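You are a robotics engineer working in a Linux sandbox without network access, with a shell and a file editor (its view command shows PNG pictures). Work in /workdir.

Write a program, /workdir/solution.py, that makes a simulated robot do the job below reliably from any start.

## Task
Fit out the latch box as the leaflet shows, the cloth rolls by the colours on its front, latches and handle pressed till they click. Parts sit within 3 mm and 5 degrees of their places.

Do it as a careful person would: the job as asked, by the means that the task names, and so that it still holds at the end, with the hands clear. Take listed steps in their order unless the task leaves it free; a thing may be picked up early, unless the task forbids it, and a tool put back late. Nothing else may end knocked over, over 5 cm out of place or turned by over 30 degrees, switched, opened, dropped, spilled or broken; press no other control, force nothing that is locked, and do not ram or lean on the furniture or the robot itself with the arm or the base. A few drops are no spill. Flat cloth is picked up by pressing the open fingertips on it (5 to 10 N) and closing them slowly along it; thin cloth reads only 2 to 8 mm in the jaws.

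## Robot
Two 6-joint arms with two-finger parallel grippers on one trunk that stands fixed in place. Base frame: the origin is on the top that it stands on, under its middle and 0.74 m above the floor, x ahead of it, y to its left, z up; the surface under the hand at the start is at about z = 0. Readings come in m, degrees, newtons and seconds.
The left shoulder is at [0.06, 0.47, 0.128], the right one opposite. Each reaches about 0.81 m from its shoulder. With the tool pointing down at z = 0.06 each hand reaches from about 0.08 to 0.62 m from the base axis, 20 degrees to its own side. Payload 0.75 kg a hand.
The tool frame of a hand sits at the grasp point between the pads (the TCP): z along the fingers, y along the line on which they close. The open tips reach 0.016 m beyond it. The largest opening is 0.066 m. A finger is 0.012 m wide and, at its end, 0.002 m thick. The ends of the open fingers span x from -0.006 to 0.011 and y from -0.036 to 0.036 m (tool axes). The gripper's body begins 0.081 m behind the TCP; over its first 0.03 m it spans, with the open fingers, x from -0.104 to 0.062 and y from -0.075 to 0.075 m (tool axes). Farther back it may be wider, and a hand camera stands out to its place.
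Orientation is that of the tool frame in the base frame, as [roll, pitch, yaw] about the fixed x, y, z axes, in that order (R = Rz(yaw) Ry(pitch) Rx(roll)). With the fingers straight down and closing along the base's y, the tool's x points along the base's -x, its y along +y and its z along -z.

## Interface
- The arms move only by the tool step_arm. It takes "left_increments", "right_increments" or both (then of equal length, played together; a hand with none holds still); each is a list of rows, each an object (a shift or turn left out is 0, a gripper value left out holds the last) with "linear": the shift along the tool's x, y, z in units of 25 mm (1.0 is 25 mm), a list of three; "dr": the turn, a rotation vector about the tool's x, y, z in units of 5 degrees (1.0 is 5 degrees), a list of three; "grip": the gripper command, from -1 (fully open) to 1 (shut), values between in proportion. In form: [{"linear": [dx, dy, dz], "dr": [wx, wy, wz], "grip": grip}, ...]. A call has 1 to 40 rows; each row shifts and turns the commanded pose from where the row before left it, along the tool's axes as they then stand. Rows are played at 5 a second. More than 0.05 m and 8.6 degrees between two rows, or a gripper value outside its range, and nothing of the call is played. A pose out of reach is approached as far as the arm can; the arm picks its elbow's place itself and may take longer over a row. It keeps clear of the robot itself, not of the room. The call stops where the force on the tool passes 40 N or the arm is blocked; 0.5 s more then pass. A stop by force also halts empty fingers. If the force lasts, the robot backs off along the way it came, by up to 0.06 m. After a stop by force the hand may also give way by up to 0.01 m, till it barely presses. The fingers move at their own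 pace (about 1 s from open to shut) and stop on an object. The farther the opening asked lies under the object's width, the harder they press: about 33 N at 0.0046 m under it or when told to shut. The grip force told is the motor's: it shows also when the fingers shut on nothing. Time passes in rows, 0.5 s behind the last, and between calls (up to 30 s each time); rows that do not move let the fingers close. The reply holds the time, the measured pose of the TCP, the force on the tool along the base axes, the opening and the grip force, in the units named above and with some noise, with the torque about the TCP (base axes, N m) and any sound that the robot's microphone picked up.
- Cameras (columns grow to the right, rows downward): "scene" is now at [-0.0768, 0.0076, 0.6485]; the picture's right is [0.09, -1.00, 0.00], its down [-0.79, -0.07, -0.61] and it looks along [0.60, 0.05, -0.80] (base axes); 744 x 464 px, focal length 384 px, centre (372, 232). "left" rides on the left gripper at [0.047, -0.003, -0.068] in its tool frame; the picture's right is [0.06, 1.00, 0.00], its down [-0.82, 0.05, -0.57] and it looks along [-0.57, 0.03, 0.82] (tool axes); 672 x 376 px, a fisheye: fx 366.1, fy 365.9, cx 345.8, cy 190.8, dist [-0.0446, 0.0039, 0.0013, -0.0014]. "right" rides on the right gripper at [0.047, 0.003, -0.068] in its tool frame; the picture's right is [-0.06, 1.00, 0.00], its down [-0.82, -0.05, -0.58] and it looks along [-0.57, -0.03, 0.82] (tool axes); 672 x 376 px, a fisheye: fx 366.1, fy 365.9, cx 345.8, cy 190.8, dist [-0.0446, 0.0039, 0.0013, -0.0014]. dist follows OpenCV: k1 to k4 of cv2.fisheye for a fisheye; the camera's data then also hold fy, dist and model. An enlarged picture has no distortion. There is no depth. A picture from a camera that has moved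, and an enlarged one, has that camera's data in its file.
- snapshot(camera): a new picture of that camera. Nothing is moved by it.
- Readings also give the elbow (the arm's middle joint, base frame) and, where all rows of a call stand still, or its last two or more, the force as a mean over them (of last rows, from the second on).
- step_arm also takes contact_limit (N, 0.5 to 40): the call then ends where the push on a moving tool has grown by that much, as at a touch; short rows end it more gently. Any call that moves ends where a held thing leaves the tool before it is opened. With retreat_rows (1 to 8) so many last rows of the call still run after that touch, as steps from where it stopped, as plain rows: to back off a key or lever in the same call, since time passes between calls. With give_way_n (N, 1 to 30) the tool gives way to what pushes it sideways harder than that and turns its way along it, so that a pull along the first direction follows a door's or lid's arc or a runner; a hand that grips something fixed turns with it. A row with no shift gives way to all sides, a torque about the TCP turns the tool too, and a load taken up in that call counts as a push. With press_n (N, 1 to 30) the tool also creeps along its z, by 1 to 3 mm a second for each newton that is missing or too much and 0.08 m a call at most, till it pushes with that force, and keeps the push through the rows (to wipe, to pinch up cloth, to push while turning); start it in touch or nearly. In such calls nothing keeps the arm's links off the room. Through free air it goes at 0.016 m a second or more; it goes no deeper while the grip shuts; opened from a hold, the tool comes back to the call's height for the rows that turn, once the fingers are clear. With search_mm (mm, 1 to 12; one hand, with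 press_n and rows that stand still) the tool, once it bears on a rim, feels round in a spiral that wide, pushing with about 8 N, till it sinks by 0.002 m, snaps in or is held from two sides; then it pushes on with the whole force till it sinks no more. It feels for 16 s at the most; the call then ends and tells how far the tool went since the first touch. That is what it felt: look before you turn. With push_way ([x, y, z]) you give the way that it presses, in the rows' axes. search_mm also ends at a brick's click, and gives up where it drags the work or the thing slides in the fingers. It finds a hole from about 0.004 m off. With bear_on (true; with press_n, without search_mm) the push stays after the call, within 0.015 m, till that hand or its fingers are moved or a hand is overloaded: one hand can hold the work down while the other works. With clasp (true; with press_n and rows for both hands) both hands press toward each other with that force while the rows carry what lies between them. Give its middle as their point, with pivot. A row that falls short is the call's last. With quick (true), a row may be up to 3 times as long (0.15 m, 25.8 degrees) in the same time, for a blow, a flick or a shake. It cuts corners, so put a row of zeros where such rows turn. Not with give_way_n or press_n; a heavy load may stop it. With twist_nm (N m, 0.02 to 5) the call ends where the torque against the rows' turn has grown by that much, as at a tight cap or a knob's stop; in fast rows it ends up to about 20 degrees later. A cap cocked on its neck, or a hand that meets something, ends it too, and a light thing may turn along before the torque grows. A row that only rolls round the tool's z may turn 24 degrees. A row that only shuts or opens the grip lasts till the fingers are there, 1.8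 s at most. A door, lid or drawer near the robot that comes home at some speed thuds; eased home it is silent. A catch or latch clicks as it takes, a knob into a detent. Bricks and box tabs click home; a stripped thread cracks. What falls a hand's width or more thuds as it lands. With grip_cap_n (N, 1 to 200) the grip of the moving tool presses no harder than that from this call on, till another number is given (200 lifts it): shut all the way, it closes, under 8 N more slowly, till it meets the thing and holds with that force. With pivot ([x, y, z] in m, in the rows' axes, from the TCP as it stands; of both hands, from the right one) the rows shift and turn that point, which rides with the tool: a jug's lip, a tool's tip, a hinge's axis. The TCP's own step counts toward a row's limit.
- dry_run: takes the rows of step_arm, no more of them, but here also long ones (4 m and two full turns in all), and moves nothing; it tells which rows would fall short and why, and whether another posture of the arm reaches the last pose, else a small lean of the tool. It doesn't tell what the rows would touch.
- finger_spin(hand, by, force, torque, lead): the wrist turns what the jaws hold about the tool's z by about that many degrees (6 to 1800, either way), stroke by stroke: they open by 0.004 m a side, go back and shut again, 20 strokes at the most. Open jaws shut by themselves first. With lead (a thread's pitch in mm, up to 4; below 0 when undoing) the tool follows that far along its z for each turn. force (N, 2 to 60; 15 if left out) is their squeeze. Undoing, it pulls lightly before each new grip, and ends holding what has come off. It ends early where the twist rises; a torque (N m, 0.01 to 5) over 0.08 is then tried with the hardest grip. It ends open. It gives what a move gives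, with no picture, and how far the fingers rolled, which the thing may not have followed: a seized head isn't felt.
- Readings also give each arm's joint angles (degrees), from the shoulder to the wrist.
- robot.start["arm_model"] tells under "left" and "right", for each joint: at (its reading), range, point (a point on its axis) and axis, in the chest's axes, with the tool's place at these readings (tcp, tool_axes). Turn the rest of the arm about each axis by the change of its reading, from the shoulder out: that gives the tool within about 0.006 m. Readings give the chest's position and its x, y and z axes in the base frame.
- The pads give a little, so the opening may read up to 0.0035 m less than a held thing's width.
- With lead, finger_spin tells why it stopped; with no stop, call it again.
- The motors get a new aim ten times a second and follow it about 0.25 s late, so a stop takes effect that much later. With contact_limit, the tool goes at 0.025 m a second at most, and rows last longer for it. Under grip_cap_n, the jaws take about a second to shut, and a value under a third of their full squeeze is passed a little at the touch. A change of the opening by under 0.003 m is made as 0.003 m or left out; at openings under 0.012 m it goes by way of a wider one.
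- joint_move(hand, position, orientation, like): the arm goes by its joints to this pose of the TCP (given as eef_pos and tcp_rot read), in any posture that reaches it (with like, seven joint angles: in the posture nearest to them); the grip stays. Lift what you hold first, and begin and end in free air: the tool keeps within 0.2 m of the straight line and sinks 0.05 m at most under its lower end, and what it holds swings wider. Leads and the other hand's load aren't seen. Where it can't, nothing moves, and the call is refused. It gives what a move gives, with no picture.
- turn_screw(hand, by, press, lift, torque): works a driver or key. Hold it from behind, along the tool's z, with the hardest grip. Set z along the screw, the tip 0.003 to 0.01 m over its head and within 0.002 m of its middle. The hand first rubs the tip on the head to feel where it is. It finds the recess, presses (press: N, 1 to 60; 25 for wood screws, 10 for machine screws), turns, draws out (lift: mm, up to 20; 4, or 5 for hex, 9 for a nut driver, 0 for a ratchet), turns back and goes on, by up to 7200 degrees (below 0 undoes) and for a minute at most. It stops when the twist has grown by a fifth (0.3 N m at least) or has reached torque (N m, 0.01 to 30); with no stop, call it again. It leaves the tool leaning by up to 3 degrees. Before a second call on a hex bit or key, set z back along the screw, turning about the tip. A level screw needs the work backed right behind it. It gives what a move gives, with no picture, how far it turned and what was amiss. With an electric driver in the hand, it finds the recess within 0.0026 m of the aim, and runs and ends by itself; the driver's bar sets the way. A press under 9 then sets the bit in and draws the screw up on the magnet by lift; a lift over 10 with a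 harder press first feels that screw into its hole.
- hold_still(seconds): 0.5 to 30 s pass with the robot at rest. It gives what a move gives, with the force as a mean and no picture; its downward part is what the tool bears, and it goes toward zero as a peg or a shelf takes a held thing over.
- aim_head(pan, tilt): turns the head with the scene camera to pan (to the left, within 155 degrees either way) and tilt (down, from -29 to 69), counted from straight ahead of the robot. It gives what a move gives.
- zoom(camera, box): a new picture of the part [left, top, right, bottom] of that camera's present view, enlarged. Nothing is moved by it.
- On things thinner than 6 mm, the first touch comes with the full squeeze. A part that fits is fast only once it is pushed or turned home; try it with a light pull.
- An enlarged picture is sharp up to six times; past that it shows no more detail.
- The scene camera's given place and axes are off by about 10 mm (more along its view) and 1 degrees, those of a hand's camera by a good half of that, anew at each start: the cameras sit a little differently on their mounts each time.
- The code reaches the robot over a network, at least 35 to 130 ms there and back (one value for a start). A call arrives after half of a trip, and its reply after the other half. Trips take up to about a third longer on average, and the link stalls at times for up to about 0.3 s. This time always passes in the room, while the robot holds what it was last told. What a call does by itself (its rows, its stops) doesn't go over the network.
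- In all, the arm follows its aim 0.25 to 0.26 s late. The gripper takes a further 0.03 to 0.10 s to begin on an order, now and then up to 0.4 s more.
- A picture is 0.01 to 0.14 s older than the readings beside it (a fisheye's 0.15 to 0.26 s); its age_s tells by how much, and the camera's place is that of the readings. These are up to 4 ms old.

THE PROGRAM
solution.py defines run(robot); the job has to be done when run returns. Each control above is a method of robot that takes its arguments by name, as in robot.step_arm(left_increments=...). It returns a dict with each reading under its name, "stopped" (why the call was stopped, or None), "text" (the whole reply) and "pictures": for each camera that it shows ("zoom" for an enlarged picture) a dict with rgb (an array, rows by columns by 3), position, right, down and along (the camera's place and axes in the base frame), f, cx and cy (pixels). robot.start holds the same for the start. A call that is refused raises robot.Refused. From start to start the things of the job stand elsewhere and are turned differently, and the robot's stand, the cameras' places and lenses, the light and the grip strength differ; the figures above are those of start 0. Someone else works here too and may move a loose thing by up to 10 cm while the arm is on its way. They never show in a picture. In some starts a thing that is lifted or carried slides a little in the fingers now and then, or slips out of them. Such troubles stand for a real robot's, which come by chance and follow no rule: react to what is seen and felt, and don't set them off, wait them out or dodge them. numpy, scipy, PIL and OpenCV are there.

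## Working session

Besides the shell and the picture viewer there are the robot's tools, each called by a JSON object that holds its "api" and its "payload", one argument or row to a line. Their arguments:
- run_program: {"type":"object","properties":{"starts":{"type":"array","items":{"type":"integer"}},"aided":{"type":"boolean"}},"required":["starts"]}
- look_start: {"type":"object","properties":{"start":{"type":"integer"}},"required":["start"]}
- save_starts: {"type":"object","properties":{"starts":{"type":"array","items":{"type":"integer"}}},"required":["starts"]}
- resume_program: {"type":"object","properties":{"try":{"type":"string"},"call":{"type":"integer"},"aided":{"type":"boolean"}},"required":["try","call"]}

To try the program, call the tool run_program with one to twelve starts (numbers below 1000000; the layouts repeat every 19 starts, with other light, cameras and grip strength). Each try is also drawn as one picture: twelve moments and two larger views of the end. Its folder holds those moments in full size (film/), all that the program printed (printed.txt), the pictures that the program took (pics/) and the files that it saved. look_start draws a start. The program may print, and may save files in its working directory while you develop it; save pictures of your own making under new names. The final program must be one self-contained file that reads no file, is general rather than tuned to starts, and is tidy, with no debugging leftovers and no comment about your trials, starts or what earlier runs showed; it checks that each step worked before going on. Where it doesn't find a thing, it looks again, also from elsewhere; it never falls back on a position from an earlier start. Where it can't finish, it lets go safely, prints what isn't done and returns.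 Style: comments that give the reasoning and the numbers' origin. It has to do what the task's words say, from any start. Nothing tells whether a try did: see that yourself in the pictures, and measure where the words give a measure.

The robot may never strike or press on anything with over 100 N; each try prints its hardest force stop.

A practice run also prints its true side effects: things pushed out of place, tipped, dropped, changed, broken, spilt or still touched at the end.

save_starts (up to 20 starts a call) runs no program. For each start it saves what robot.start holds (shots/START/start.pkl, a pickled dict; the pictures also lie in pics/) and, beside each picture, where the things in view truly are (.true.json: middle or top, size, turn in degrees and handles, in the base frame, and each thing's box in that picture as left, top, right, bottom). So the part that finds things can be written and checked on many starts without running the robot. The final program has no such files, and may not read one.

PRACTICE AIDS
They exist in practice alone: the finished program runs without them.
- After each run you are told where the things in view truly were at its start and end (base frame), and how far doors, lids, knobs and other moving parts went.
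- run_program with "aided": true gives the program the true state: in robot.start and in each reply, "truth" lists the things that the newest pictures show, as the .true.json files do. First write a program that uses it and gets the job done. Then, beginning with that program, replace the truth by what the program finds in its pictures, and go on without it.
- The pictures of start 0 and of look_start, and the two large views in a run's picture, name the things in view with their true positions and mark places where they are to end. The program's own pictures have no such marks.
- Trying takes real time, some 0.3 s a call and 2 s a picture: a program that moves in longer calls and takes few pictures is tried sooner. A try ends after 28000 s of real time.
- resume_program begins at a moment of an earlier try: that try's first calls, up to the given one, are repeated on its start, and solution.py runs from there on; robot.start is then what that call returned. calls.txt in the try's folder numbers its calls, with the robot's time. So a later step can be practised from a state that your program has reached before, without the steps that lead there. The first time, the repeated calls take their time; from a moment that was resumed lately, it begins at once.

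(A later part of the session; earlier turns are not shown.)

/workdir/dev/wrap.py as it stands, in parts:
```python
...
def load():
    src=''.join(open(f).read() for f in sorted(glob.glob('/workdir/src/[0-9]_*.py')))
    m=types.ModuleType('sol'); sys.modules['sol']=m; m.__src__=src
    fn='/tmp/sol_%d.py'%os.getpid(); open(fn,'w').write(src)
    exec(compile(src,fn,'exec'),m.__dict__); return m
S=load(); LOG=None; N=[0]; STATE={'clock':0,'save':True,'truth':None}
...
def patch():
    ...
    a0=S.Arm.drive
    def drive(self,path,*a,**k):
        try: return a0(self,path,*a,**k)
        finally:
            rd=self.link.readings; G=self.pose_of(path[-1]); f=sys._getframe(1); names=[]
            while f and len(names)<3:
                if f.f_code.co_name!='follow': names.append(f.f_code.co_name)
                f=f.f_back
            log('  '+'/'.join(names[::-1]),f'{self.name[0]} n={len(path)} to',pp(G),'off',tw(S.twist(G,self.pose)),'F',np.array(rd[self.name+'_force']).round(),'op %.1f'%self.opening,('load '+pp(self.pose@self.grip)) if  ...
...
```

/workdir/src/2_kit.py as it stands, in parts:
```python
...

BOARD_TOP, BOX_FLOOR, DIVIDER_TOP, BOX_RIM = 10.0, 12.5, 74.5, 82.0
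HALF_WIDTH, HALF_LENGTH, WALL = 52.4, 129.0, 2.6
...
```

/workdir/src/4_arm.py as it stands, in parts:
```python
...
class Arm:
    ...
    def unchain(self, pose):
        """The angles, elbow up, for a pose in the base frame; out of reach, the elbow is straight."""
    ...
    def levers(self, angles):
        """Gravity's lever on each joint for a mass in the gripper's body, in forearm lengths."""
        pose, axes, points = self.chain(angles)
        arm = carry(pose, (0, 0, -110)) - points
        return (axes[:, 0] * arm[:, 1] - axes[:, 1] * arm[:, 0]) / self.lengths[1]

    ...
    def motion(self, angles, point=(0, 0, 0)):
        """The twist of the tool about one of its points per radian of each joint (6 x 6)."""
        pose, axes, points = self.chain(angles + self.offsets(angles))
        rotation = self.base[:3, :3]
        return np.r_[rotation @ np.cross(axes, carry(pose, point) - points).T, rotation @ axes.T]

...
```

```bash
cd /workdir; sed -n '/===== lid/,$p' runs/012_start0/log.txt | cut -c1-230; ls runs/012_start0 | head -20; head -5 runs/012_start0/calls.txt | cut -c1-300
```

```text
 847.3  88.9 ===== lid (0.0 0.0 72.7 | 0.0 0.0 0.0)
 853.4  89.1   run/pick/travel l n=16 to (174.9 17.5 101.7 | -180.0 24.0 89.8) off [-0.03 -0.43 0.76 | 0.18 -0.04 -0.41] F [-11.  13.  -5.] op 33.5 
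 853.4  89.4 fit 122 look 0.3s hand[0.30 0.11 -0.42 | 0.06 -0.08 -0.08] box 279/0.86[-0.01 0.00 0.00 | 0.00 0.00 -0.01] board 285/0.96 lid 423/0.58[-0.23 -0.07 -0.02 | 0.11 0.13 -0.05]
 853.4  89.5      look True op 33.5 lid (174.7 0.1 9.9 | -0.1 -0.2 179.9)
 855.7  89.5   pick/settle/glide l n=3 to (174.9 10.1 85.8 | -179.8 23.9 90.0) off [-1.63 -2.72 1.36 | -0.34 0.15 0.22] F [-9.  9. -4.] op 33.5 
 857.5  89.5   pick/settle/nudge l n=3 to (175.0 10.2 85.7 | -179.5 24.1 90.7) off [0.38 -0.08 -0.34 | 0.11 -0.15 -0.01] F [-4.  5. -2.] op 33.5 
 859.4  89.5   run/pick/glide l n=3 to (174.8 1.2 65.6 | -179.8 23.9 90.0) off [1.08 -2.28 2.19 | -0.43 -0.54 -0.03] F [ 2. -4.  0.] op 33.5 
 859.4  89.9 fit 123 look 0.3s hand[-0.27 0.20 -0.22 | 0.10 -0.01 -0.06] box 102/0.90[-0.02 -0.02 0.00 | 0.00 0.00 -0.01] board 286/0.82 lid 497/0.65[-0.20 -0.41 0.03 | 0.08 0.24 0.12]
 859.4  89.9      look True op 33.5 lid (174.5 -0.4 9.9 | -0.2 -0.4 -180.0)
 861.3  89.9   pick/settle/glide l n=1 to (174.9 0.7 65.6 | -179.6 23.8 90.2) off [-0.09 0.31 0.88 | -0.05 0.13 -0.02] F [ 4. -4.  3.] op 33.5 
 864.8  89.9   run/pick/glide l n=4 to (174.8 0.7 94.6 | -179.3 24.0 90.3) off [-0.28 0.13 -10.56 | 0.80 0.56 -0.23] F [ 12. -14.  -0.] op 23.2 load (173.3 0.5 27.4 | -0.9 -1.0 179.8)
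 870.3  90.2   run/put/travel l n=20 to (0.4 1.9 168.1 | -179.7 24.2 90.0) off [-0.77 1.97 -4.78 | 0.64 0.36 -0.02] F [-3.  4. -5.] op 23.2 load (-1.0 3.2 106.7 | -0.6 -0.4 179.9)
 870.3  90.9 fit 124 look 0.6s hand[0.60 0.21 -0.11 | 0.03 0.24 -0.04] box 1045/0.81[0.03 0.04 0.00 | 0.00 0.00 0.03] board 796/0.88 handle 20/0.55 lid 1704/0.71[1.85 0.52 -0.12 | -0.03 -1.39 0.01]
 870.3  90.9      look True op 23.2 lid (0.8 3.7 106.5 | -0.5 1.0 180.0)
 872.8  90.9   put/settle/glide l n=1 to (0.4 1.7 161.8 | -178.0 24.1 90.6) off [1.25 1.02 0.06 | -0.03 -0.02 -0.02] F [-2.  6. -5.] op 23.2 load (1.3 1.8 105.3 | 0.0 0.0 179.9)
 874.4  91.0   put/settle/nudge l n=2 to (0.3 1.7 161.8 | -178.0 24.2 90.4) off [0.45 -0.36 0.45 | -0.28 -0.09 -0.08] F [ 0. -1. -2.] op 23.2 load (0.6 0.2 105.7 | 0.3 0.2 179.6)
 876.0  91.0   put/settle/nudge l n=2 to (0.3 1.9 161.8 | -178.1 24.3 90.3) off [-0.53 0.35 -1.81 | 0.10 0.16 -0.17] F [ 1. -2. -3.] op 23.2 load (-0.6 1.2 103.4 | 0.1 -0.0 179.4)
 877.8  91.0   put/settle/nudge l n=2 to (0.3 2.0 161.8 | -178.1 24.5 90.2) off [0.60 -0.39 0.37 | 0.03 -0.18 -0.12] F [ 4. -8.  2.] op 23.2 load (0.8 0.4 105.6 | 0.3 0.3 179.4)
 879.5  91.0   put/settle/nudge l n=2 to (0.2 1.9 161.8 | -178.2 24.4 89.9) off [0.14 -0.30 0.38 | 0.03 -0.03 0.16] F [ 4. -9.  3.] op 23.2 load (0.2 0.5 105.6 | 0.2 0.3 179.5)
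 879.5  91.7 fit 125 look 0.6s hand[0.06 0.17 -0.17 | -0.06 0.07 -0.08] box 1036/0.82[0.01 0.01 0.00 | 0.00 0.00 0.01] board 789/0.88 lid 1699/0.74[0.03 0.07 -0.27 | -0.06 0.01 -0.12]
 879.5  91.7      look True op 23.2 lid (0.3 0.6 105.3 | 0.3 0.3 179.4)
 882.1  91.8   put/settle/nudge l n=2 to (0.2 1.9 160.9 | -178.1 24.3 90.0) off [-0.07 0.63 -0.07 | 0.07 0.04 -0.03] F [-4.  7. -5.] op 23.2 load (-0.1 1.5 104.1 | 0.1 0.2 179.3)
 883.7  91.8   put/settle/nudge l n=2 to (0.2 1.9 160.9 | -178.1 24.2 90.0) off [-0.11 -0.16 0.03 | -0.16 -0.08 -0.04] F [-3.  6. -5.] op 23.2 load (0.0 0.5 104.2 | 0.3 0.3 179.3)
 886.2  91.8   run/put/nudge l n=6 to (0.7 1.0 153.0 | -177.8 23.6 90.1) off [-0.36 0.32 -0.45 | 0.07 0.04 -0.11] F [-3.  6. -5.] op 23.2 load (-0.1 0.9 95.8 | -0.6 -0.1 179.2)
 886.2  92.5 fit 126 look 0.7s hand[0.07 0.03 -0.16 | -0.02 -0.01 -0.02] box 987/0.84[-0.00 0.00 0.00 | 0.00 0.00 0.00] board 789/0.88 lid 1690/0.74[-0.10 0.23 0.07 | 0.05 0.15 -0.05]
 886.2  92.6      look True op 23.2 lid (-0.2 1.2 95.9 | -0.6 -0.3 179.2)
 889.4  92.6   run/put/glide l n=5 to (0.4 1.5 136.4 | -178.1 24.2 90.6) off [0.57 -0.33 -0.92 | 0.15 0.06 -0.06] F [ 2. -7.  2.] op 23.2 load (0.5 0.6 79.0 | -0.2 -0.0 179.9)
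 891.1  92.6   run/put/glide l n=2 to (0.4 1.6 127.7 | -178.1 24.2 90.6) off [0.94 -0.43 2.97 | -0.33 -0.26 -0.02] F [ 2. -6.  4.] op 23.2 load (1.3 0.0 74.2 | 0.3 0.3 179.9)
 892.5  92.6   run/put/glide l n=1 to (0.4 1.6 127.7 | -178.1 24.2 90.6) off [0.91 -0.55 3.00 | -0.33 -0.28 -0.01] F [ 3. -6.  4.] op 23.2 load (1.3 -0.1 74.2 | 0.3 0.3 179.9)
 892.5  93.3 fit 127 look 0.6s hand[0.02 0.10 -0.14 | 0.01 0.10 0.02] box 778/0.80[0.03 -0.13 0.00 | 0.00 0.00 -0.00] board 815/0.87 handle 22/0.59 lid 1500/0.76[-0.02 0.26 -0.19 | 0.32 0.06 0.09]
 892.5  93.4      look True op 23.2 lid (1.2 0.2 74.0 | 0.0 0.2 180.0)
 896.7  93.4   run/release/glide l n=5 to (2.3 17.6 167.1 | -178.3 24.5 90.5) off [-0.33 -0.67 -2.38 | 0.09 0.27 -0.12] F [ 4. -8.  1.] op 34.4 
 896.7  93.7 fit 128 look 0.3s hand[0.01 0.15 0.08 | 0.03 0.03 -0.00] box 90/0.53[-0.02 0.00 0.00 | 0.00 0.00 0.00] board 222/0.85 lid 388/0.66[0.20 -1.38 -1.69 | -0.09 -1.15 0.00]
 896.7  93.7      look True op 34.4 lid (1.4 -1.2 72.3 | 0.1 1.4 180.0)
calls.txt
f001.jpg
f002.jpg
f003.jpg
f004.jpg
f005.jpg
f006.jpg
f007.jpg
f008.jpg
f009.jpg
f010.jpg
f011.jpg
f012.jpg
f013.jpg
f014.jpg
f015.jpg
f016.jpg
f017.jpg
f018.jpg
f019.jpg
1 2.0 s joint_move
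2 4.3 s joint_move
3 5.1 s step_arm
4 5.3 s snapshot
5 6.8 s step_arm
```

```bash
cd /workdir; python - <<'E'
s=open('dev/wrap.py').read()
s=s.replace("""    def drive(self,path,*a,**k):
        try: return a0(self,path,*a,**k)
        finally:
""","""    r0=S.Arm.rows_to; REC=STATE.setdefault('rec',[])
    def rows_to(self,commands):
        STATE['cmds']=np.array([self.unchain(c) for c in commands]); return r0(self,commands)
    S.Arm.rows_to=rows_to
    def drive(self,path,*a,**k):
        start=self.angles; c0=self.unchain(self.command); t0=STATE['clock']; fv=self.friction.values.copy()
        try: return a0(self,path,*a,**k)
        finally:
            REC.append(dict(arm=self.name,start=start,c0=c0,path=np.array(path),cmds=STATE['cmds'],end=self.angles,load=self.load.kind.name if self.load else None,args=(a,k),t0=t0,t1=STATE['clock'],fv=fv,lev=self.levers(self.angles),by=sys._getframe(2).f_code.co_name+'/'+sys._getframe(3).f_code.co_name,F=self.link.readings[self.name+'_force'],M=self.link.readings[self.name+'_moment'],J=self.motion(self.angles)))
            pickle.dump(REC,open('rec.pkl','wb')) if len(REC)%20==0 else None
""")
open('dev/wrap.py','w').write(s)
s=open('src/2_kit.py').read()
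s=s.replace("10.0, 12.5, 74.5, 82.0","10.0, 14.0, 76.0, 82.0").replace("69.5, ","68.0, ")
open('src/2_kit.py','w').write(s)
s=open('solution.py').read()
s=s.replace("12.5","14").replace("72.7","74")
s+="    pickle.dump(STATE['rec'],open('rec.pkl','wb'))\n"
open('solution.py','w').write(s)
E
cat solution.py
```

```text
import sys; sys.path.insert(0,'/workdir/dev')
from wrap import *
def run(robot):
    patch(); job=S.Job(robot); job.prepare(); sc=job.scene; at=S.at
    P=lambda k:[p for p in sc.parts if p.kind is k and p.pose is not None]
    jobs=[(P(S.LONG)[0],at(0,0,14))]+[(p,at(0,y,14)) for p,y in zip(P(S.SHORT),S.SLOTS[::-1])]
    for c,y in enumerate(S.COLUMNS): jobs+=[(p,at(x,y,14)) for p,x in zip([p for p in P(S.ROLL) if p.paint==c],S.ROWS)]
    jobs+=[(P(S.LID)[0],at(0,0,74))]
    try:
      for p,g in jobs:
        log('=====',p.kind.name,pp(g))
        T=job.planner.transfer(p,p.pose,sc.box.pose@g)
        job.pick(p,T); job.put(p,T); job.release(p,T); p.fitted=True
    except Exception: log(traceback.format_exc()); print(traceback.format_exc())
    pickle.dump(STATE['rec'],open('rec.pkl','wb'))
```

{"api": "run_program", "payload": {
  "starts": [1,3,10,11]
}}

```text
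start 1: the program ran to its end; ended at 836 s after 506 calls; force stops 0; side effects: none; picture: runs/013_start1/film.png
truly, at the start (base frame, m): long divider middle [0.456, -0.311, 0.041], turned -90.0 degrees; short divider middle [0.241, -0.211, 0.041], turned -90.0 degrees; short divider middle [0.241, -0.256, 0.041], turned -90.0 degrees; short divider middle [0.241, -0.301, 0.041], turned -90.0 degrees; short divider middle [0.241, -0.346, 0.041], turned -90.0 degrees; blue cloth roll middle [0.29, 0.219, 0.054], turned -90.0 degrees; blue cloth roll middle [0.213, 0.389, 0.054], turned -90.0 degrees; pink cloth roll middle [0.444, 0.389, 0.054], turned -90.0 degrees; pink cloth roll middle [0.367, 0.389, 0.054], turned -90.0 degrees; green cloth roll middle [0.213, 0.219, 0.054], turned -90.0 degrees; green cloth roll middle [0.444, 0.304, 0.054], turned -90.0 degrees; yellow cloth roll middle [0.367, 0.304, 0.054], turned -90.0 degrees; yellow cloth roll middle [0.29, 0.389, 0.054], turned -90.0 degrees; purple cloth roll middle [0.444, 0.219, 0.054], turned -90.0 degrees; purple cloth roll middle [0.367, 0.219, 0.054], turned -90.0 degrees; clear lid middle [0.416, -0.006, 0.035], turned -90.0 degrees
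truly, at the end (base frame, m): long divider middle [0.241, -0.005, 0.045], turned -90.0 degrees; short divider middle [0.241, 0.072, 0.045], turned -90.0 degrees; short divider middle [0.241, 0.021, 0.045], turned -90.0 degrees; short divider middle [0.242, -0.03, 0.045], turned -90.0 degrees; short divider middle [0.241, -0.081, 0.045], turned -89.0 degrees; blue cloth roll middle [0.216, 0.095, 0.058], turned -90.0 degrees; blue cloth roll middle [0.266, 0.095, 0.058], turned -120.0 degrees; pink cloth roll middle [0.269, 0.046, 0.058], turned -120.0 degrees; pink cloth roll middle [0.216, 0.045, 0.058], turned 150.0 degrees; green cloth roll middle [0.266, -0.005, 0.058], turned -75.0 degrees; green cloth roll middle [0.215, -0.006, 0.058], turned -90.0 degrees; yellow cloth roll middle [0.217, -0.059, 0.058], turned -105.0 degrees; yellow cloth roll middle [0.267, -0.057, 0.058], turned -120.0 degrees; purple cloth roll middle [0.215, -0.108, 0.058], turned -104.0 degrees; purple cloth roll middle [0.266, -0.108, 0.058], turned -90.0 degrees; clear lid middle [0.241, -0.005, 0.099], turned -90.0 degrees

start 3: the program ran to its end; ended at 152 s after 82 calls; force stops 1, the hardest at 40 N; side effects: cb short0 is still touched; picture: runs/013_start3/film.png
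truly, at the start (base frame, m): long divider middle [0.456, -0.311, 0.041], turned -90.0 degrees; short divider middle [0.241, -0.211, 0.041], turned -90.0 degrees; short divider middle [0.241, -0.256, 0.041], turned -90.0 degrees; short divider middle [0.241, -0.301, 0.041], turned -90.0 degrees; short divider middle [0.241, -0.346, 0.041], turned -90.0 degrees; blue cloth roll middle [0.29, 0.219, 0.054], turned -90.0 degrees; blue cloth roll middle [0.213, 0.389, 0.054], turned -90.0 degrees; pink cloth roll middle [0.444, 0.389, 0.054], turned -90.0 degrees; pink cloth roll middle [0.367, 0.389, 0.054], turned -90.0 degrees; green cloth roll middle [0.18, 0.215, 0.054], turned -97.0 degrees; green cloth roll middle [0.444, 0.304, 0.054], turned -90.0 degrees; yellow cloth roll middle [0.367, 0.304, 0.054], turned -90.0 degrees; yellow cloth roll middle [0.29, 0.389, 0.054], turned -90.0 degrees; purple cloth roll middle [0.444, 0.219, 0.054], turned -90.0 degrees; purple cloth roll middle [0.367, 0.219, 0.054], turned -90.0 degrees; clear lid middle [0.416, -0.006, 0.035], turned -90.0 degrees
truly, at the end (base frame, m): long divider middle [0.241, -0.007, 0.045], turned -90.0 degrees; short divider middle [0.239, 0.069, 0.113], turned -90.0 degrees; short divider middle [0.241, -0.256, 0.041], turned -90.0 degrees; blue cloth roll middle [0.29, 0.219, 0.054], turned -90.0 degrees; blue cloth roll middle [0.213, 0.389, 0.054], turned -90.0 degrees; pink cloth roll middle [0.444, 0.389, 0.054], turned -90.0 degrees; pink cloth roll middle [0.367, 0.389, 0.054], turned -90.0 degrees; green cloth roll middle [0.18, 0.215, 0.054], turned -97.0 degrees; green cloth roll middle [0.444, 0.304, 0.054], turned -90.0 degrees; yellow cloth roll middle [0.367, 0.304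, 0.054], turned -90.0 degrees; yellow cloth roll middle [0.29, 0.389, 0.054], turned -90.0 degrees; purple cloth roll middle [0.444, 0.219, 0.054], turned -90.0 degrees; purple cloth roll middle [0.367, 0.219, 0.054], turned -90.0 degrees; clear lid middle [0.416, -0.006, 0.035], turned -90.0 degrees; carry handle middle [0.334, -0.315, 0.035], turned -87.0 degrees; latch box middle [0.241, -0.006, 0.046], turned -90.0 degrees
Traceback (most recent call last):
  File "solution.py", line 13, in run
    job.pick(p,T); job.put(p,T); job.release(p,T); p.fitted=True
                   ~~~~~~~^^^^^
  File "/tmp/sol_3069.py", line 1449, in put
    arm.settle(over(entry + 3), arm.grip[:3, 3], 0.6 * kind.play)
    ~~~~~~~~~~^^^^^^^^^^^^^^^^^^^^^^^^^^^^^^^^^^^^^^^^^^^^^^^^^^^
  File "/tmp/sol_3069.py", line 940, in settle
    self.glide(goal)
    ~~~~~~~~~~^^^^^^
  File "/tmp/sol_3069.py", line 926, in glide
    return self.follow([twisted(start, twist(start, goal) * k / count) for k in range(1, count + 1)], free)
           ~~~~~~~~~~~^^^^^^^^^^^^^^^^^^^^^^^^^^^^^^^^^^^^^^^^^^^^^^^^^^^^^^^^^^^^^^^^^^^^^^^^^^^^^^^^^^^^^
  File "/tmp/sol_3069.py", line 920, in follow
    return self.drive([self.angles_for(pose) for pose in poses], free)
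           ~~~~~~~~~~^^^^^^^^^^^^^^^^^^^^^^^^^^^^^^^^^^^^^^^^^^^^^^^^^
  File "/workdir/dev/wrap.py", line 66, in drive
    try: return a0(self,path,*a,**k)
                ~~^^^^^^^^^^^^^^^^^^
  File "/tmp/sol_3069.py", line 913, in drive
    text = self.play(self.rows_to(commands))
  File "/tmp/sol_3069.py", line 894, in play
    raise Setback(reply["stopped"] or "a pose was out of reach")
sol.Setback: stopped in row 3 (right hand): the force on the tool passed its limit at 40 N (the readings are from after the stop); the commanded pose is now the measured one

start 10: the program ran to its end; ended at 840 s after 503 calls; force stops 0; side effects: none; picture: runs/013_start10/film.png
truly, at the start (base frame, m): long divider middle [0.456, -0.361, 0.041], turned -90.0 degrees; short divider middle [0.241, -0.261, 0.041], turned -90.0 degrees; short divider middle [0.241, -0.306, 0.041], turned -90.0 degrees; short divider middle [0.241, -0.351, 0.041], turned -90.0 degrees; short divider middle [0.241, -0.396, 0.041], turned -90.0 degrees; blue cloth roll middle [0.29, 0.169, 0.054], turned -90.0 degrees; blue cloth roll middle [0.213, 0.339, 0.054], turned -90.0 degrees; pink cloth roll middle [0.444, 0.339, 0.054], turned -90.0 degrees; pink cloth roll middle [0.367, 0.339, 0.054], turned -90.0 degrees; green cloth roll middle [0.213, 0.169, 0.054], turned -90.0 degrees; green cloth roll middle [0.444, 0.254, 0.054], turned -90.0 degrees; yellow cloth roll middle [0.338, 0.288, 0.054], turned -117.0 degrees; yellow cloth roll middle [0.29, 0.339, 0.054], turned -90.0 degrees; purple cloth roll middle [0.444, 0.169, 0.054], turned -90.0 degrees; purple cloth roll middle [0.367, 0.169, 0.054], turned -90.0 degrees; clear lid middle [0.416, -0.056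, 0.035], turned -90.0 degrees
truly, at the end (base frame, m): long divider middle [0.242, -0.055, 0.045], turned -90.0 degrees; short divider middle [0.241, 0.022, 0.045], turned -90.0 degrees; short divider middle [0.242, -0.03, 0.045], turned -90.0 degrees; short divider middle [0.242, -0.08, 0.045], turned -90.0 degrees; short divider middle [0.242, -0.132, 0.045], turned -90.0 degrees; blue cloth roll middle [0.216, 0.047, 0.058], turned -76.0 degrees; blue cloth roll middle [0.267, 0.047, 0.058], turned -105.0 degrees; pink cloth roll middle [0.267, -0.004, 0.058], turned -123.0 degrees; pink cloth roll middle [0.218, -0.006, 0.058], turned 166.0 degrees; green cloth roll middle [0.269, -0.055, 0.058], turned -75.0 degrees; green cloth roll middle [0.217, -0.055, 0.058], turned -105.0 degrees; yellow cloth roll middle [0.217, -0.107, 0.058], turned -168.0 degrees; yellow cloth roll middle [0.267, -0.108, 0.058], turned -105.0 degrees; purple cloth roll middle [0.216, -0.159, 0.058], turned -105.0 degrees; purple cloth roll middle [0.269, -0.158, 0.058], turned -131.0 degrees; clear lid middle [0.242, -0.055, 0.099], turned -90.0 degrees

start 11: the program ran to its end; ended at 899 s after 538 calls; force stops 0; side effects: none; picture: runs/013_start11/film.png
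truly, at the start (base frame, m): long divider middle [0.456, -0.361, 0.041], turned -90.0 degrees; short divider middle [0.241, -0.261, 0.041], turned -90.0 degrees; short divider middle [0.241, -0.306, 0.041], turned -90.0 degrees; short divider middle [0.241, -0.351, 0.041], turned -90.0 degrees; short divider middle [0.241, -0.396, 0.041], turned -90.0 degrees; blue cloth roll middle [0.29, 0.169, 0.054], turned -90.0 degrees; blue cloth roll middle [0.213, 0.339, 0.054], turned -90.0 degrees; pink cloth roll middle [0.444, 0.339, 0.054], turned -90.0 degrees; pink cloth roll middle [0.367, 0.339, 0.054], turned -90.0 degrees; green cloth roll middle [0.213, 0.169, 0.054], turned -90.0 degrees; green cloth roll middle [0.414, 0.271, 0.054], turned 165.0 degrees; yellow cloth roll middle [0.336, 0.273, 0.054], turned -99.0 degrees; yellow cloth roll middle [0.279, 0.374, 0.054], turned 22.0 degrees; purple cloth roll middle [0.444, 0.169, 0.054], turned -90.0 degrees; purple cloth roll middle [0.367, 0.169, 0.054], turned -90.0 degrees; clear lid middle [0.416, -0.056, 0.035], turned -90.0 degrees
truly, at the end (base frame, m): long divider middle [0.241, -0.055, 0.045], turned -90.0 degrees; short divider middle [0.24, 0.021, 0.045], turned -90.0 degrees; short divider middle [0.241, -0.029, 0.045], turned -90.0 degrees; short divider middle [0.241, -0.081, 0.045], turned -90.0 degrees; short divider middle [0.241, -0.132, 0.045], turned -89.0 degrees; blue cloth roll middle [0.215, 0.045, 0.058], turned -75.0 degrees; blue cloth roll middle [0.266, 0.047, 0.058], turned -111.0 degrees; pink cloth roll middle [0.266, -0.005, 0.058], turned -122.0 degrees; pink cloth roll middle [0.214, -0.006, 0.058], turned -104.0 degrees; green cloth roll middle [0.267, -0.056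, 0.058], turned -75.0 degrees; green cloth roll middle [0.216, -0.057, 0.058], turned 150.0 degrees; yellow cloth roll middle [0.266, -0.106, 0.058], turned -115.0 degrees; yellow cloth roll middle [0.215, -0.108, 0.058], turned 9.0 degrees; purple cloth roll middle [0.266, -0.159, 0.058], turned -151.0 degrees; purple cloth roll middle [0.214, -0.158, 0.058], turned -90.0 degrees; clear lid middle [0.241, -0.055, 0.099], turned -90.0 degrees
```

```bash
cd /workdir; sed -n '/===== short/,$p' runs/013_start3/log.txt | cut -c1-250 | head -40; cat > /tmp/e2.py <<'E'
import pickle,sys,numpy as np
np.set_printoptions(precision=2,suppress=True,linewidth=220)
R=pickle.load(open(f'/workdir/runs/{sys.argv[1]}/rec.pkl','rb')); D=np.degrees
a,b=int(sys.argv[2]),int(sys.argv[3]); j=int(sys.argv[4])
for r in R[a:b]:
    p=r['path']; n=len(p)
    print('%6.1f %-18s %s n=%2d'%(r['t0'],r['by'][-18:],r['arm'][0],n),'start %.2f c0 %+.2f | go %+.2f (last %+.2f) lead %+.2f %+.2f %+.2f | err %+.2f'%(D(r['start'][j]),D(r['c0'][j]-r['start'][j]),D(p[-1][j]-r['start'][j]),D(p[-1][j]-(p[-2][j] if n>1 else r['start'][j])),*D(r['cmds'][-3:,j]-p[-1][j]),D(r['end'][j]-p[-1][j])),'lev %.2f'%r['lev'][j],D(r['fv'][j]),r['load'] or '', 'F',np.round(r['F']))
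E
python /tmp/e2.py 013_start3 8 60 1
```

```text
 120.7  18.0 ===== short divider (0.0 76.5 14.0 | 0.0 0.0 0.0)
 128.3  18.6   run/pick/travel r n=23 to (6.6 -204.8 105.8 | 180.0 24.1 -180.0) off [0.62 0.80 -0.43 | -0.06 0.17 -0.28] F [ 0.  1. -1.] op 12.7 
 128.3  19.0 fit 024 look 0.4s hand[-0.73 0.66 -1.06 | 0.05 0.08 0.07] box 373/0.88[-0.05 -0.03 0.00 | 0.00 0.00 -0.02] board 262/0.87 short 67/1.00[0.15 0.07 -0.00 | -0.00 0.00 -0.19]
 128.3  19.0      look True op 12.7 short divider (0.1 -205.0 10.0 | -0.0 0.0 -0.1)
 130.6  19.1   pick/settle/glide r n=3 to (14.0 -205.2 89.4 | -180.0 24.0 179.9) off [-0.16 1.14 -0.12 | 0.06 -0.11 -0.20] F [2. 3. 1.] op 12.7 
 132.4  19.1   run/pick/glide r n=3 to (22.9 -205.2 69.4 | -180.0 24.0 179.9) off [-0.60 -1.83 -0.62 | -0.07 0.20 0.01] F [-2. -4. -1.] op 12.7 
 132.4  19.6 fit 025 look 0.4s hand[-0.39 -0.19 -0.37 | 0.03 -0.00 0.11] box 127/0.88[0.02 0.13 0.00 | 0.00 0.00 0.01] board 313/0.72 handle 3/0.00 short 154/0.92[0.02 0.02 -0.03 | -0.02 -0.00 0.06]
 132.4  19.6      look True op 12.7 short divider (0.1 -205.0 10.0 | -0.0 -0.0 -0.1)
 134.8  19.6   pick/settle/nudge r n=3 to (22.9 -205.1 69.2 | 179.9 23.9 179.9) off [0.21 0.14 -0.20 | 0.10 -0.00 -0.00] F [-4. -4.  0.] op 12.7 
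 137.8  19.6   run/pick/glide r n=4 to (24.0 -205.5 97.2 | 179.8 23.9 179.8) off [0.87 1.84 -0.94 | -0.08 0.04 -0.02] F [ 3.  2. -4.] op 1.8 load (1.1 -203.5 37.2 | -0.1 0.0 -0.1)
 144.0  19.9   run/put/travel r n=24 to (23.9 76.2 151.5 | 179.8 23.9 179.8) off [-0.72 -0.26 2.98 | 0.45 -0.04 0.41] F [-2. -7. -3.] op 1.8 load (-0.5 76.5 95.5 | 0.4 -0.0 0.3)
 144.0  20.6 fit 026 look 0.7s hand[-0.74 1.42 -0.58 | 0.09 0.02 0.05] box 1398/0.87[0.08 -0.11 0.00 | 0.00 0.00 -0.01] board 789/0.90 short 197/0.71[0.91 3.19 -1.39 | 1.76 -0.59 -0.15]
 144.0  20.7      look True op 1.8 short divider (0.4 79.7 94.1 | 2.2 -0.6 0.2)
 146.5  20.7   put/settle/glide r n=2 to (22.7 76.4 145.7 | -178.4 23.3 -179.2) off [1.81 -1.38 3.39 | -0.04 0.33 -0.42] F [ -7. -36.  -9.] op 1.8 load (1.4 75.3 89.6 | -0.1 0.3 -0.4)
 148.5  20.7   put/settle/nudge r n=4 to (23.0 76.7 145.5 | -178.2 22.9 -179.4) off [-0.45 1.00 0.39 | 0.01 -0.06 0.03] F [ -3. -14.  -5.] op 1.8 load (-0.5 77.6 86.4 | -0.2 0.3 -0.2)
 148.5  21.5 fit 027 look 0.7s hand[0.03 0.36 0.13 | 0.08 0.00 -0.08] box 1439/0.84[0.00 -0.01 0.00 | 0.00 0.00 0.00] board 822/0.91 short 209/0.72[2.35 0.46 -1.22 | 0.07 -0.99 0.00]
 148.5  21.5      look True op 1.8 short divider (1.9 78.1 85.2 | -0.2 -0.7 -0.2)
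 151.2  21.5   put/settle/nudge r n=3 to (20.7 76.9 145.9 | -177.9 22.9 -179.1) off [-0.06 -0.88 -5.26 | -0.65 0.26 -0.21] F [ -6. -20. -10.] op 1.8 load (-0.4 75.1 79.9 | -1.1 -0.3 -0.2)
 152.3  21.6    << step_arm stopped in row 3 (right hand): the force on the tool passed its limit at 40 N (the readings are from after the stop); the commanded pose is now the measured one ['stops so far: 1, the hardest at 40 N', 'stopped in row 3 (r
 152.3  21.6   put/settle/glide r n=1 to (21.3 76.6 145.6 | -178.5 22.3 -179.3) off [1.30 -0.42 -5.26 | -0.53 0.01 -0.06] F [ -8. -30.  -9.] op 1.8 load (1.2 75.8 79.7 | -0.5 0.0 -0.0)
 152.3  21.6 Traceback (most recent call last):
  File "solution.py", line 13, in run
    job.pick(p,T); job.put(p,T); job.release(p,T); p.fitted=True
                   ~~~~~~~^^^^^
  File "/tmp/sol_3069.py", line 1449, in put
    arm.settle(over(entry + 3), arm.grip[:3, 3], 0.6 * kind.play)
    ~~~~~~~~~~^^^^^^^^^^^^^^^^^^^^^^^^^^^^^^^^^^^^^^^^^^^^^^^^^^^
  File "/tmp/sol_3069.py", line 940, in settle
    self.glide(goal)
    ~~~~~~~~~~^^^^^^
  File "/tmp/sol_3069.py", line 926, in glide
    return self.follow([twisted(start, twist(start, goal) * k / count) for k in range(1, count + 1)], free)
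           ~~~~~~~~~~~^^^^^^^^^^^^^^^^^^^^^^^^^^^^^^^^^^^^^^^^^^^^^^^^^^^^^^^^^^^^^^^^^^^^^^^^^^^^^^^^^^^^^
  File "/tmp/sol_3069.py", line 920, in follow
    return self.drive([self.angles_for(pose) for pose in poses], free)
           ~~~~~~~~~~^^^^^^^^^^^^^^^^^^^^^^^^^^^^^^^^^^^^^^^^^^^^^^^^^
  File "/workdir/dev/wrap.py", line 66, in drive
    try: return a0(self,path,*a,**k)
                ~~^^^^^^^^^^^^^^^^^^
  File "/tmp/sol_3069.py", line 913, in drive
  58.7 calibrate/prepare  r n=13 start -15.76 c0 -0.17 | go +20.71 (last +0.69) lead +0.35 +0.35 -0.54 | err +0.23 lev -1.08 [0.22 0.71 0.89]  F [-0.  0. -2.]
  62.8 travel/park        r n=21 start 5.17 c0 -0.77 | go -24.14 (last +0.00) lead -1.18 -0.35 -0.35 | err +0.01 lev -0.65 [0.1  0.7  0.83]  F [-3. -1. -6.]
  70.4 travel/pick        r n=30 start -18.96 c0 -0.36 | go +47.11 (last +0.35) lead -0.08 -0.08 -0.91 | err +0.27 lev -1.43 [0.1  0.7  0.83]  F [ 0. -0.  0.]
  78.7 glide/settle       r n= 3 start 28.42 c0 -1.18 | go +0.51 (last +0.19) lead -0.29 -0.29 -1.06 | err +0.17 lev -1.43 [-0.    0.74  0.78]  F [3. 1. 1.]
  80.9 glide/pick         r n= 3 start 29.09 c0 -1.23 | go +1.44 (last +0.50) lead -0.37 -0.37 -1.13 | err -0.18 lev -1.43 [-0.05  0.75  0.75]  F [-2. -1. -1.]
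  82.7 settle/pick        r n= 3 start 30.35 c0 -0.95 | go +0.29 (last +0.10) lead -0.30 -0.30 -1.07 | err -0.22 lev -1.43 [-0.    0.75  0.77]  F [2. 1. 0.]
  84.9 settle/pick        r n= 3 start 30.42 c0 -0.85 | go +0.15 (last +0.05) lead -0.21 -0.50 -1.00 | err -0.12 lev -1.42 [0.06 0.74 0.79]  F [-3. -1. -2.]
  86.8 settle/pick        r n= 3 start 30.46 c0 -0.88 | go +0.09 (last +0.03) lead -0.34 -0.65 -0.97 | err -0.05 lev -1.43 [0.09 0.74 0.8 ]  F [ 2. -1.  1.]
  89.6 glide/pick         r n= 4 start 30.48 c0 -0.89 | go -1.94 (last -0.45) lead -1.76 -1.76 -0.96 | err +0.57 lev -1.43 [0.09 0.74 0.8 ] long divider F [11.  5. -0.]
  91.6 travel/put         r n=30 start 29.11 c0 -1.54 | go +11.90 (last +0.01) lead -1.79 -1.03 -1.14 | err -0.07 lev -1.66 [0.09 0.74 0.8 ] long divider F [-3. -7. -4.]
  99.0 settle/put         r n= 4 start 40.94 c0 -1.06 | go +0.61 (last +0.15) lead -0.33 -0.33 -1.12 | err -0.37 lev -1.67 [0.1  0.73 0.79] long divider F [ -6. -17.  -7.]
 101.9 settle/put         r n= 3 start 41.18 c0 -0.75 | go +0.32 (last +0.11) lead -0.08 -0.08 -0.94 | err +0.31 lev -1.67 [0.23 0.7  0.85] long divider F [ -7. -16.  -7.]
 103.7 put/run            r n= 5 start 41.81 c0 -1.25 | go +0.89 (last +0.18) lead -0.23 -0.23 -1.05 | err +0.24 lev -1.68 [0.15 0.71 0.82] long divider F [2. 6. 3.]
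 107.1 glide/put          r n= 5 start 42.94 c0 -1.29 | go -1.31 (last -0.23) lead -1.86 -1.86 -1.04 | err +0.91 lev -1.67 [0.15 0.71 0.82] long divider F [ -5. -13.  -8.]
 110.5 glide/put          r n= 5 start 42.54 c0 -1.95 | go -0.18 (last -0.02) lead -1.50 -1.23 -1.04 | err +0.15 lev -1.67 [0.15 0.71 0.82] long divider F [-3. -7. -4.]
 112.7 glide/put          r n= 5 start 42.51 c0 -1.19 | go +0.62 (last +0.14) lead -0.22 -0.22 -1.04 | err +0.19 lev -1.67 [0.15 0.71 0.82] long divider F [-4. -5.  0.]
 114.9 glide/put          r n= 3 start 43.33 c0 -1.24 | go +0.28 (last +0.10) lead -0.22 -0.22 -1.04 | err -0.12 lev -1.67 [0.15 0.71 0.82] long divider F [ -6. -14.  -2.]
 118.6 glide/release      r n= 5 start 43.46 c0 -0.89 | go -1.68 (last -0.26) lead -1.86 -1.86 -1.04 | err +0.96 lev -1.67 [0.15 0.71 0.82]  F [ 6. 14.  0.]
 122.3 travel/pick        r n=23 start 42.70 c0 -1.96 | go -39.51 (last +0.99) lead +0.27 +0.27 -0.55 | err +0.33 lev -0.98 [0.15 0.71 0.82]  F [ 0.  1. -1.]
 128.3 glide/settle       r n= 3 start 3.53 c0 -0.88 | go +1.84 (last +0.64) lead +0.02 +0.02 -0.74 | err +0.19 lev -0.99 [-0.13  0.62  0.75]  F [2. 3. 1.]
 130.6 glide/pick         r n= 3 start 5.56 c0 -0.93 | go +2.86 (last +0.99) lead -0.09 -0.09 -0.82 | err -0.20 lev -1.00 [-0.23  0.59  0.73]  F [-2. -4. -1.]
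 132.4 settle/pick        r n= 3 start 8.22 c0 -0.61 | go +0.20 (last +0.07) lead +0.00 -0.11 -0.75 | err +0.01 lev -1.00 [-0.14  0.6   0.75]  F [-4. -4.  0.]
 135.7 glide/pick         r n= 4 start 8.44 c0 -0.76 | go -3.21 (last -0.75) lead -1.50 -1.50 -0.75 | err +0.51 lev -1.01 [-0.15  0.6   0.75] short divider F [ 3.  2. -4.]
 137.8 travel/put         r n=24 start 5.74 c0 -1.26 | go +51.23 (last +2.20) lead -0.52 -0.52 -1.28 | err -0.87 lev -1.87 [-0.15  0.6   0.75] short divider F [-2. -7. -3.]
 144.0 glide/settle       r n= 2 start 56.10 c0 -0.41 | go +2.54 (last +1.30) lead -0.08 -0.08 -0.87 | err +0.31 lev -1.88 [-0.06  0.44  0.79] short divider F [ -7. -36.  -9.]
 146.5 settle/put         r n= 4 start 58.96 c0 -1.19 | go +0.55 (last +0.14) lead -0.24 -0.24 -1.02 | err +0.43 lev -1.88 [-0.11  0.48  0.77] short divider F [ -3. -14.  -5.]
 148.5 settle/put         r n= 3 start 59.94 c0 -1.45 | go -0.33 (last -0.11) lead -1.92 -1.92 -1.17 | err +0.44 lev -1.88 [-0.2   0.52  0.75] short divider F [ -6. -20. -10.]
 151.2 glide/settle       r n= 1 start 60.05 c0 -1.61 | go -1.07 (last -1.07) lead -2.29 -2.29 -1.37 | err +0.41 lev -1.88 [-0.33  0.55  0.92] short divider F [ -8. -30.  -9.]
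```

```bash
cd /workdir; cat > /tmp/e3.py <<'E'
import pickle,sys,numpy as np
np.set_printoptions(precision=2,suppress=True,linewidth=220); D=np.degrees
for run in sys.argv[1:]:
  R=pickle.load(open(f'/workdir/runs/{run}/rec.pkl','rb'))
  for arm in('right','left'):
    for j in range(6):
        X=[];y=[]
        for r in R:
            if r['arm']!=arm or (r['args'][0][:1]==(False,) and 'put' in r['by']): continue
            p=np.r_[[r['start']],r['path']][:,j]; 
            d=p[-1]-p[max(len(p)-2,0)]; d3=p[-1]-p[max(len(p)-4,0)]
            s=np.sign(d)
            if abs(D(d))<0.08 or abs(D(d3))<0.3 or np.sign(d3)!=s: continue
            if s*(r['end'][j]-p[max(len(p)-4,0)])<np.radians(0.15): continue
            lev=r['lev'][j]
            X.append([1,lev,s,s*abs(lev),lev*(r['load']=='lid'),lev*(r['load']=='cloth roll'),D(d)]); y.append(D(r['cmds'][-2,j]-r['end'][j]))
        X=np.array(X);y=np.array(y)
        if len(y)<12: continue
        out=[]
        for cols in([0,1,2],[0,1,2,3],[0,1,2,3,4,5,6]):
            A=X[:,cols]; c=np.linalg.solve(A.T@A+0.02*np.eye(len(cols)),A.T@y); out.append(f'{np.std(y-A@c):.2f}')
            if len(cols)==4: c4=c
        print(run,arm[0],j,len(y),out,c4,c)
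E
python /tmp/e3.py 013_start1 013_start10 013_start11
```

```text
013_start1 r 0 14 ['0.10', '0.10', '0.10'] [0.12 0.   0.09 0.  ] [0.12 0.   0.05 0.   0.   0.   0.07]
013_start1 r 1 36 ['0.26', '0.16', '0.16'] [-0.    0.78  0.31  0.58] [ 0.    0.78  0.32  0.57  0.    0.   -0.01]
013_start1 r 2 42 ['0.21', '0.21', '0.21'] [ 0.72  1.3   0.96 -0.67] [ 0.6   1.16  0.91 -0.55  0.    0.   -0.06]
013_start1 r 4 37 ['0.15', '0.15', '0.15'] [ 0.03 -0.42  0.19  0.02] [ 0.03 -0.45  0.15 -0.02  0.    0.    0.03]
013_start1 r 5 17 ['0.17', '0.17', '0.17'] [ 0.05 -0.    0.06 -0.  ] [ 0.05 -0.    0.06 -0.    0.    0.   -0.  ]
013_start1 l 0 27 ['0.09', '0.09', '0.09'] [0.07 0.   0.14 0.  ] [0.07 0.   0.1  0.   0.   0.   0.1 ]
013_start1 l 1 61 ['0.24', '0.17', '0.16'] [0.49 1.16 0.24 0.5 ] [ 0.5   1.14  0.19  0.54  0.07  0.06 -0.02]
013_start1 l 2 72 ['0.24', '0.24', '0.23'] [ 0.78  1.09  0.57 -0.16] [ 0.89  1.23  0.62 -0.1  -0.04 -0.05 -0.12]
013_start1 l 3 25 ['0.30', '0.30', '0.28'] [-0.24  1.5   0.32 -0.47] [-0.29  0.55  0.31 -0.89 -0.82  2.19  0.01]
013_start1 l 4 68 ['0.17', '0.17', '0.16'] [-0.19 -0.3   0.2  -0.38] [-0.19 -0.02  0.21 -0.57 -0.31 -0.68 -0.01]
013_start1 l 5 30 ['0.30', '0.30', '0.30'] [ 0.28  0.    0.18 -0.  ] [ 0.28  0.    0.13 -0.    0.    0.    0.07]
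013_start10 r 0 13 ['0.08', '0.08', '0.08'] [-0.12  0.    0.11  0.  ] [-0.12  0.    0.11  0.    0.    0.    0.  ]
013_start10 r 1 39 ['0.20', '0.12', '0.12'] [0.28 1.06 0.34 0.47] [ 0.29  1.06  0.37  0.46  0.    0.   -0.03]
013_start10 r 2 47 ['0.16', '0.16', '0.15'] [-0.59 -0.2   0.39  0.04] [-0.71 -0.34  0.43  0.07  0.05  0.   -0.08]
013_start10 r 4 44 ['0.14', '0.14', '0.14'] [ 0.06  0.22  0.21 -0.27] [ 0.06  0.19  0.26 -0.29  0.02  0.   -0.03]
013_start10 r 5 14 ['0.22', '0.22', '0.22'] [-0.22  0.    0.09  0.  ] [-0.22  0.    0.08  0.    0.    0.    0.01]
013_start10 l 0 21 ['0.09', '0.09', '0.09'] [-0.05  0.    0.11  0.  ] [-0.05  0.    0.09  0.    0.    0.    0.05]
013_start10 l 1 64 ['0.22', '0.14', '0.14'] [0.17 1.08 0.32 0.47] [ 0.16  1.04  0.28  0.52  0.    0.06 -0.05]
013_start10 l 2 71 ['0.19', '0.19', '0.18'] [-0.55 -0.39  1.   -0.54] [-0.16  0.05  0.95 -0.45  0.   -0.14 -0.03]
013_start10 l 3 30 ['0.31', '0.31', '0.31'] [-0.13  3.23 -0.04  0.44] [-0.14  2.8  -0.04  0.55  0.    0.91  0.  ]
013_start10 l 4 64 ['0.16', '0.16', '0.16'] [-0.22 -0.03  0.14 -0.05] [-0.22 -0.13  0.1  -0.04  0.    0.19  0.04]
013_start10 l 5 35 ['0.36', '0.36', '0.36'] [ 0.02  0.   -0.02 -0.  ] [ 0.02  0.   -0.07 -0.    0.    0.    0.05]
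013_start11 r 0 16 ['0.17', '0.17', '0.17'] [0.12 0.   0.17 0.  ] [ 0.11  0.    0.2   0.    0.    0.   -0.08]
013_start11 r 1 41 ['0.23', '0.16', '0.16'] [0.2  0.87 0.5  0.45] [ 0.18  0.85  0.52  0.43  0.08  0.   -0.  ]
013_start11 r 2 46 ['0.23', '0.22', '0.22'] [ 0.01  0.63  1.17 -0.82] [-0.24  0.36  1.28 -0.88  0.09  0.   -0.07]
013_start11 r 4 44 ['0.19', '0.18', '0.18'] [ 0.11  0.91  0.28 -0.71] [ 0.11  0.8   0.32 -0.72  0.66  0.   -0.03]
013_start11 r 5 23 ['0.24', '0.24', '0.24'] [ 0.13  0.    0.15 -0.  ] [ 0.13  0.    0.16 -0.    0.    0.   -0.01]
013_start11 l 0 29 ['0.24', '0.24', '0.23'] [0.19 0.   0.15 0.  ] [0.18 0.   0.03 0.   0.   0.   0.32]
013_start11 l 1 62 ['0.25', '0.19', '0.18'] [0.44 1.24 0.52 0.41] [ 0.43  1.2   0.49  0.46  0.    0.06 -0.04]
013_start11 l 2 69 ['0.30', '0.30', '0.28'] [-1.02 -0.84  1.02 -0.61] [-0.29 -0.04  0.71 -0.18  0.   -0.15 -0.14]
013_start11 l 3 27 ['0.40', '0.35', '0.35'] [-0.56  6.19 -0.09  3.24] [-0.54  5.63 -0.15  3.25  0.    0.52  0.09]
013_start11 l 4 64 ['0.19', '0.19', '0.17'] [-0.19  0.27  0.05  0.54] [-0.19 -0.39 -0.01  0.77  0.    1.21  0.05]
013_start11 l 5 33 ['0.49', '0.49', '0.47'] [ 0.24 -0.    0.15  0.  ] [ 0.21 -0.    0.    0.    0.   -0.    0.2 ]
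```

```bash
cd /workdir; cat > /tmp/e4.py <<'E'
import pickle,sys,numpy as np
np.set_printoptions(precision=2,suppress=True,linewidth=220); D=np.degrees
allb=[]
for run in sys.argv[1:]:
  R=pickle.load(open(f'/workdir/runs/{run}/rec.pkl','rb'))
  for arm in('right','left'):
    rs=[r for r in R if r['arm']==arm]
    T=[];E=[];L=[]
    for r in rs:
        J=r['J'].copy(); J[:3]/=1000
        T.append(J.T@np.r_[r['F'],r['M']]); E.append(r['cmds'][-1]-r['end']); L.append(r['lev'])
        allb.append((D(r['end'][2]),np.linalg.norm(r['F'])))
    T,E,L=map(np.array,(T,E,L)); out=[]
    if len(T)<20: continue
    for j in range(6):
        A=np.c_[E[:,j],np.ones(len(T)),L[:,j]]; c=np.linalg.lstsq(A,T[:,j],rcond=None)[0]
        out.append('%6.0f (%.2f/%.2f)'%(-c[0],np.std(T[:,j]-A@c),np.std(T[:,j])))
    print(run,arm[0],*out)
b=np.array(allb)
for lo in range(20,110,8):
    m=(b[:,0]>=lo)&(b[:,0]<lo+8)
    if m.sum(): print(lo,m.sum(),np.percentile(b[m,1],[50,90,100]))
E
python /tmp/e4.py 013_start1 013_start10 013_start11 013_start3
```

```text
013_start1 r     -2 (0.64/0.64)    -48 (1.28/1.30)    157 (2.48/2.57)      9 (0.18/0.18)     96 (1.52/1.54)      2 (0.03/0.03)
013_start1 l     22 (0.43/0.43)     22 (0.96/0.97)    117 (2.04/2.11)     11 (0.16/0.17)     39 (1.16/1.17)      1 (0.04/0.04)
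013_start10 r     -1 (0.30/0.30)     30 (1.03/1.04)    162 (2.12/2.20)      8 (0.16/0.17)     48 (1.09/1.10)      1 (0.03/0.03)
013_start10 l     12 (0.49/0.49)      6 (1.16/1.17)    223 (2.28/2.42)      5 (0.15/0.15)     65 (1.28/1.30)     -0 (0.04/0.04)
013_start11 r     -5 (0.38/0.38)     26 (1.11/1.13)     63 (2.30/2.36)      2 (0.15/0.16)     81 (1.14/1.20)      0 (0.03/0.03)
013_start11 l     13 (0.46/0.46)     23 (1.20/1.22)    154 (2.25/2.42)      1 (0.16/0.17)     99 (1.34/1.41)      0 (0.04/0.04)
013_start3 r    105 (0.72/0.74)     18 (1.32/1.55)    -48 (2.61/2.81)     26 (0.15/0.18)    207 (1.69/2.07)     -1 (0.04/0.04)
20 9 [ 9.67 33.01 37.54]
28 8 [10.37 24.25 28.04]
36 9 [ 7.01 19.   20.14]
44 68 [ 9.48 19.01 25.48]
52 160 [ 7.25 17.49 22.36]
60 105 [ 7.06 15.24 19.91]
68 105 [ 5.79 13.05 16.22]
76 83 [ 4.47  9.93 14.68]
84 43 [ 5.53  9.57 11.86]
92 40 [ 4.46  9.52 10.7 ]
100 33 [3.77 6.7  9.46]
108 31 [ 3.85  8.25 10.39]
```

View /workdir/runs/013_start3/f027.jpg

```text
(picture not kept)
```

View /workdir/runs/013_start1/film.png

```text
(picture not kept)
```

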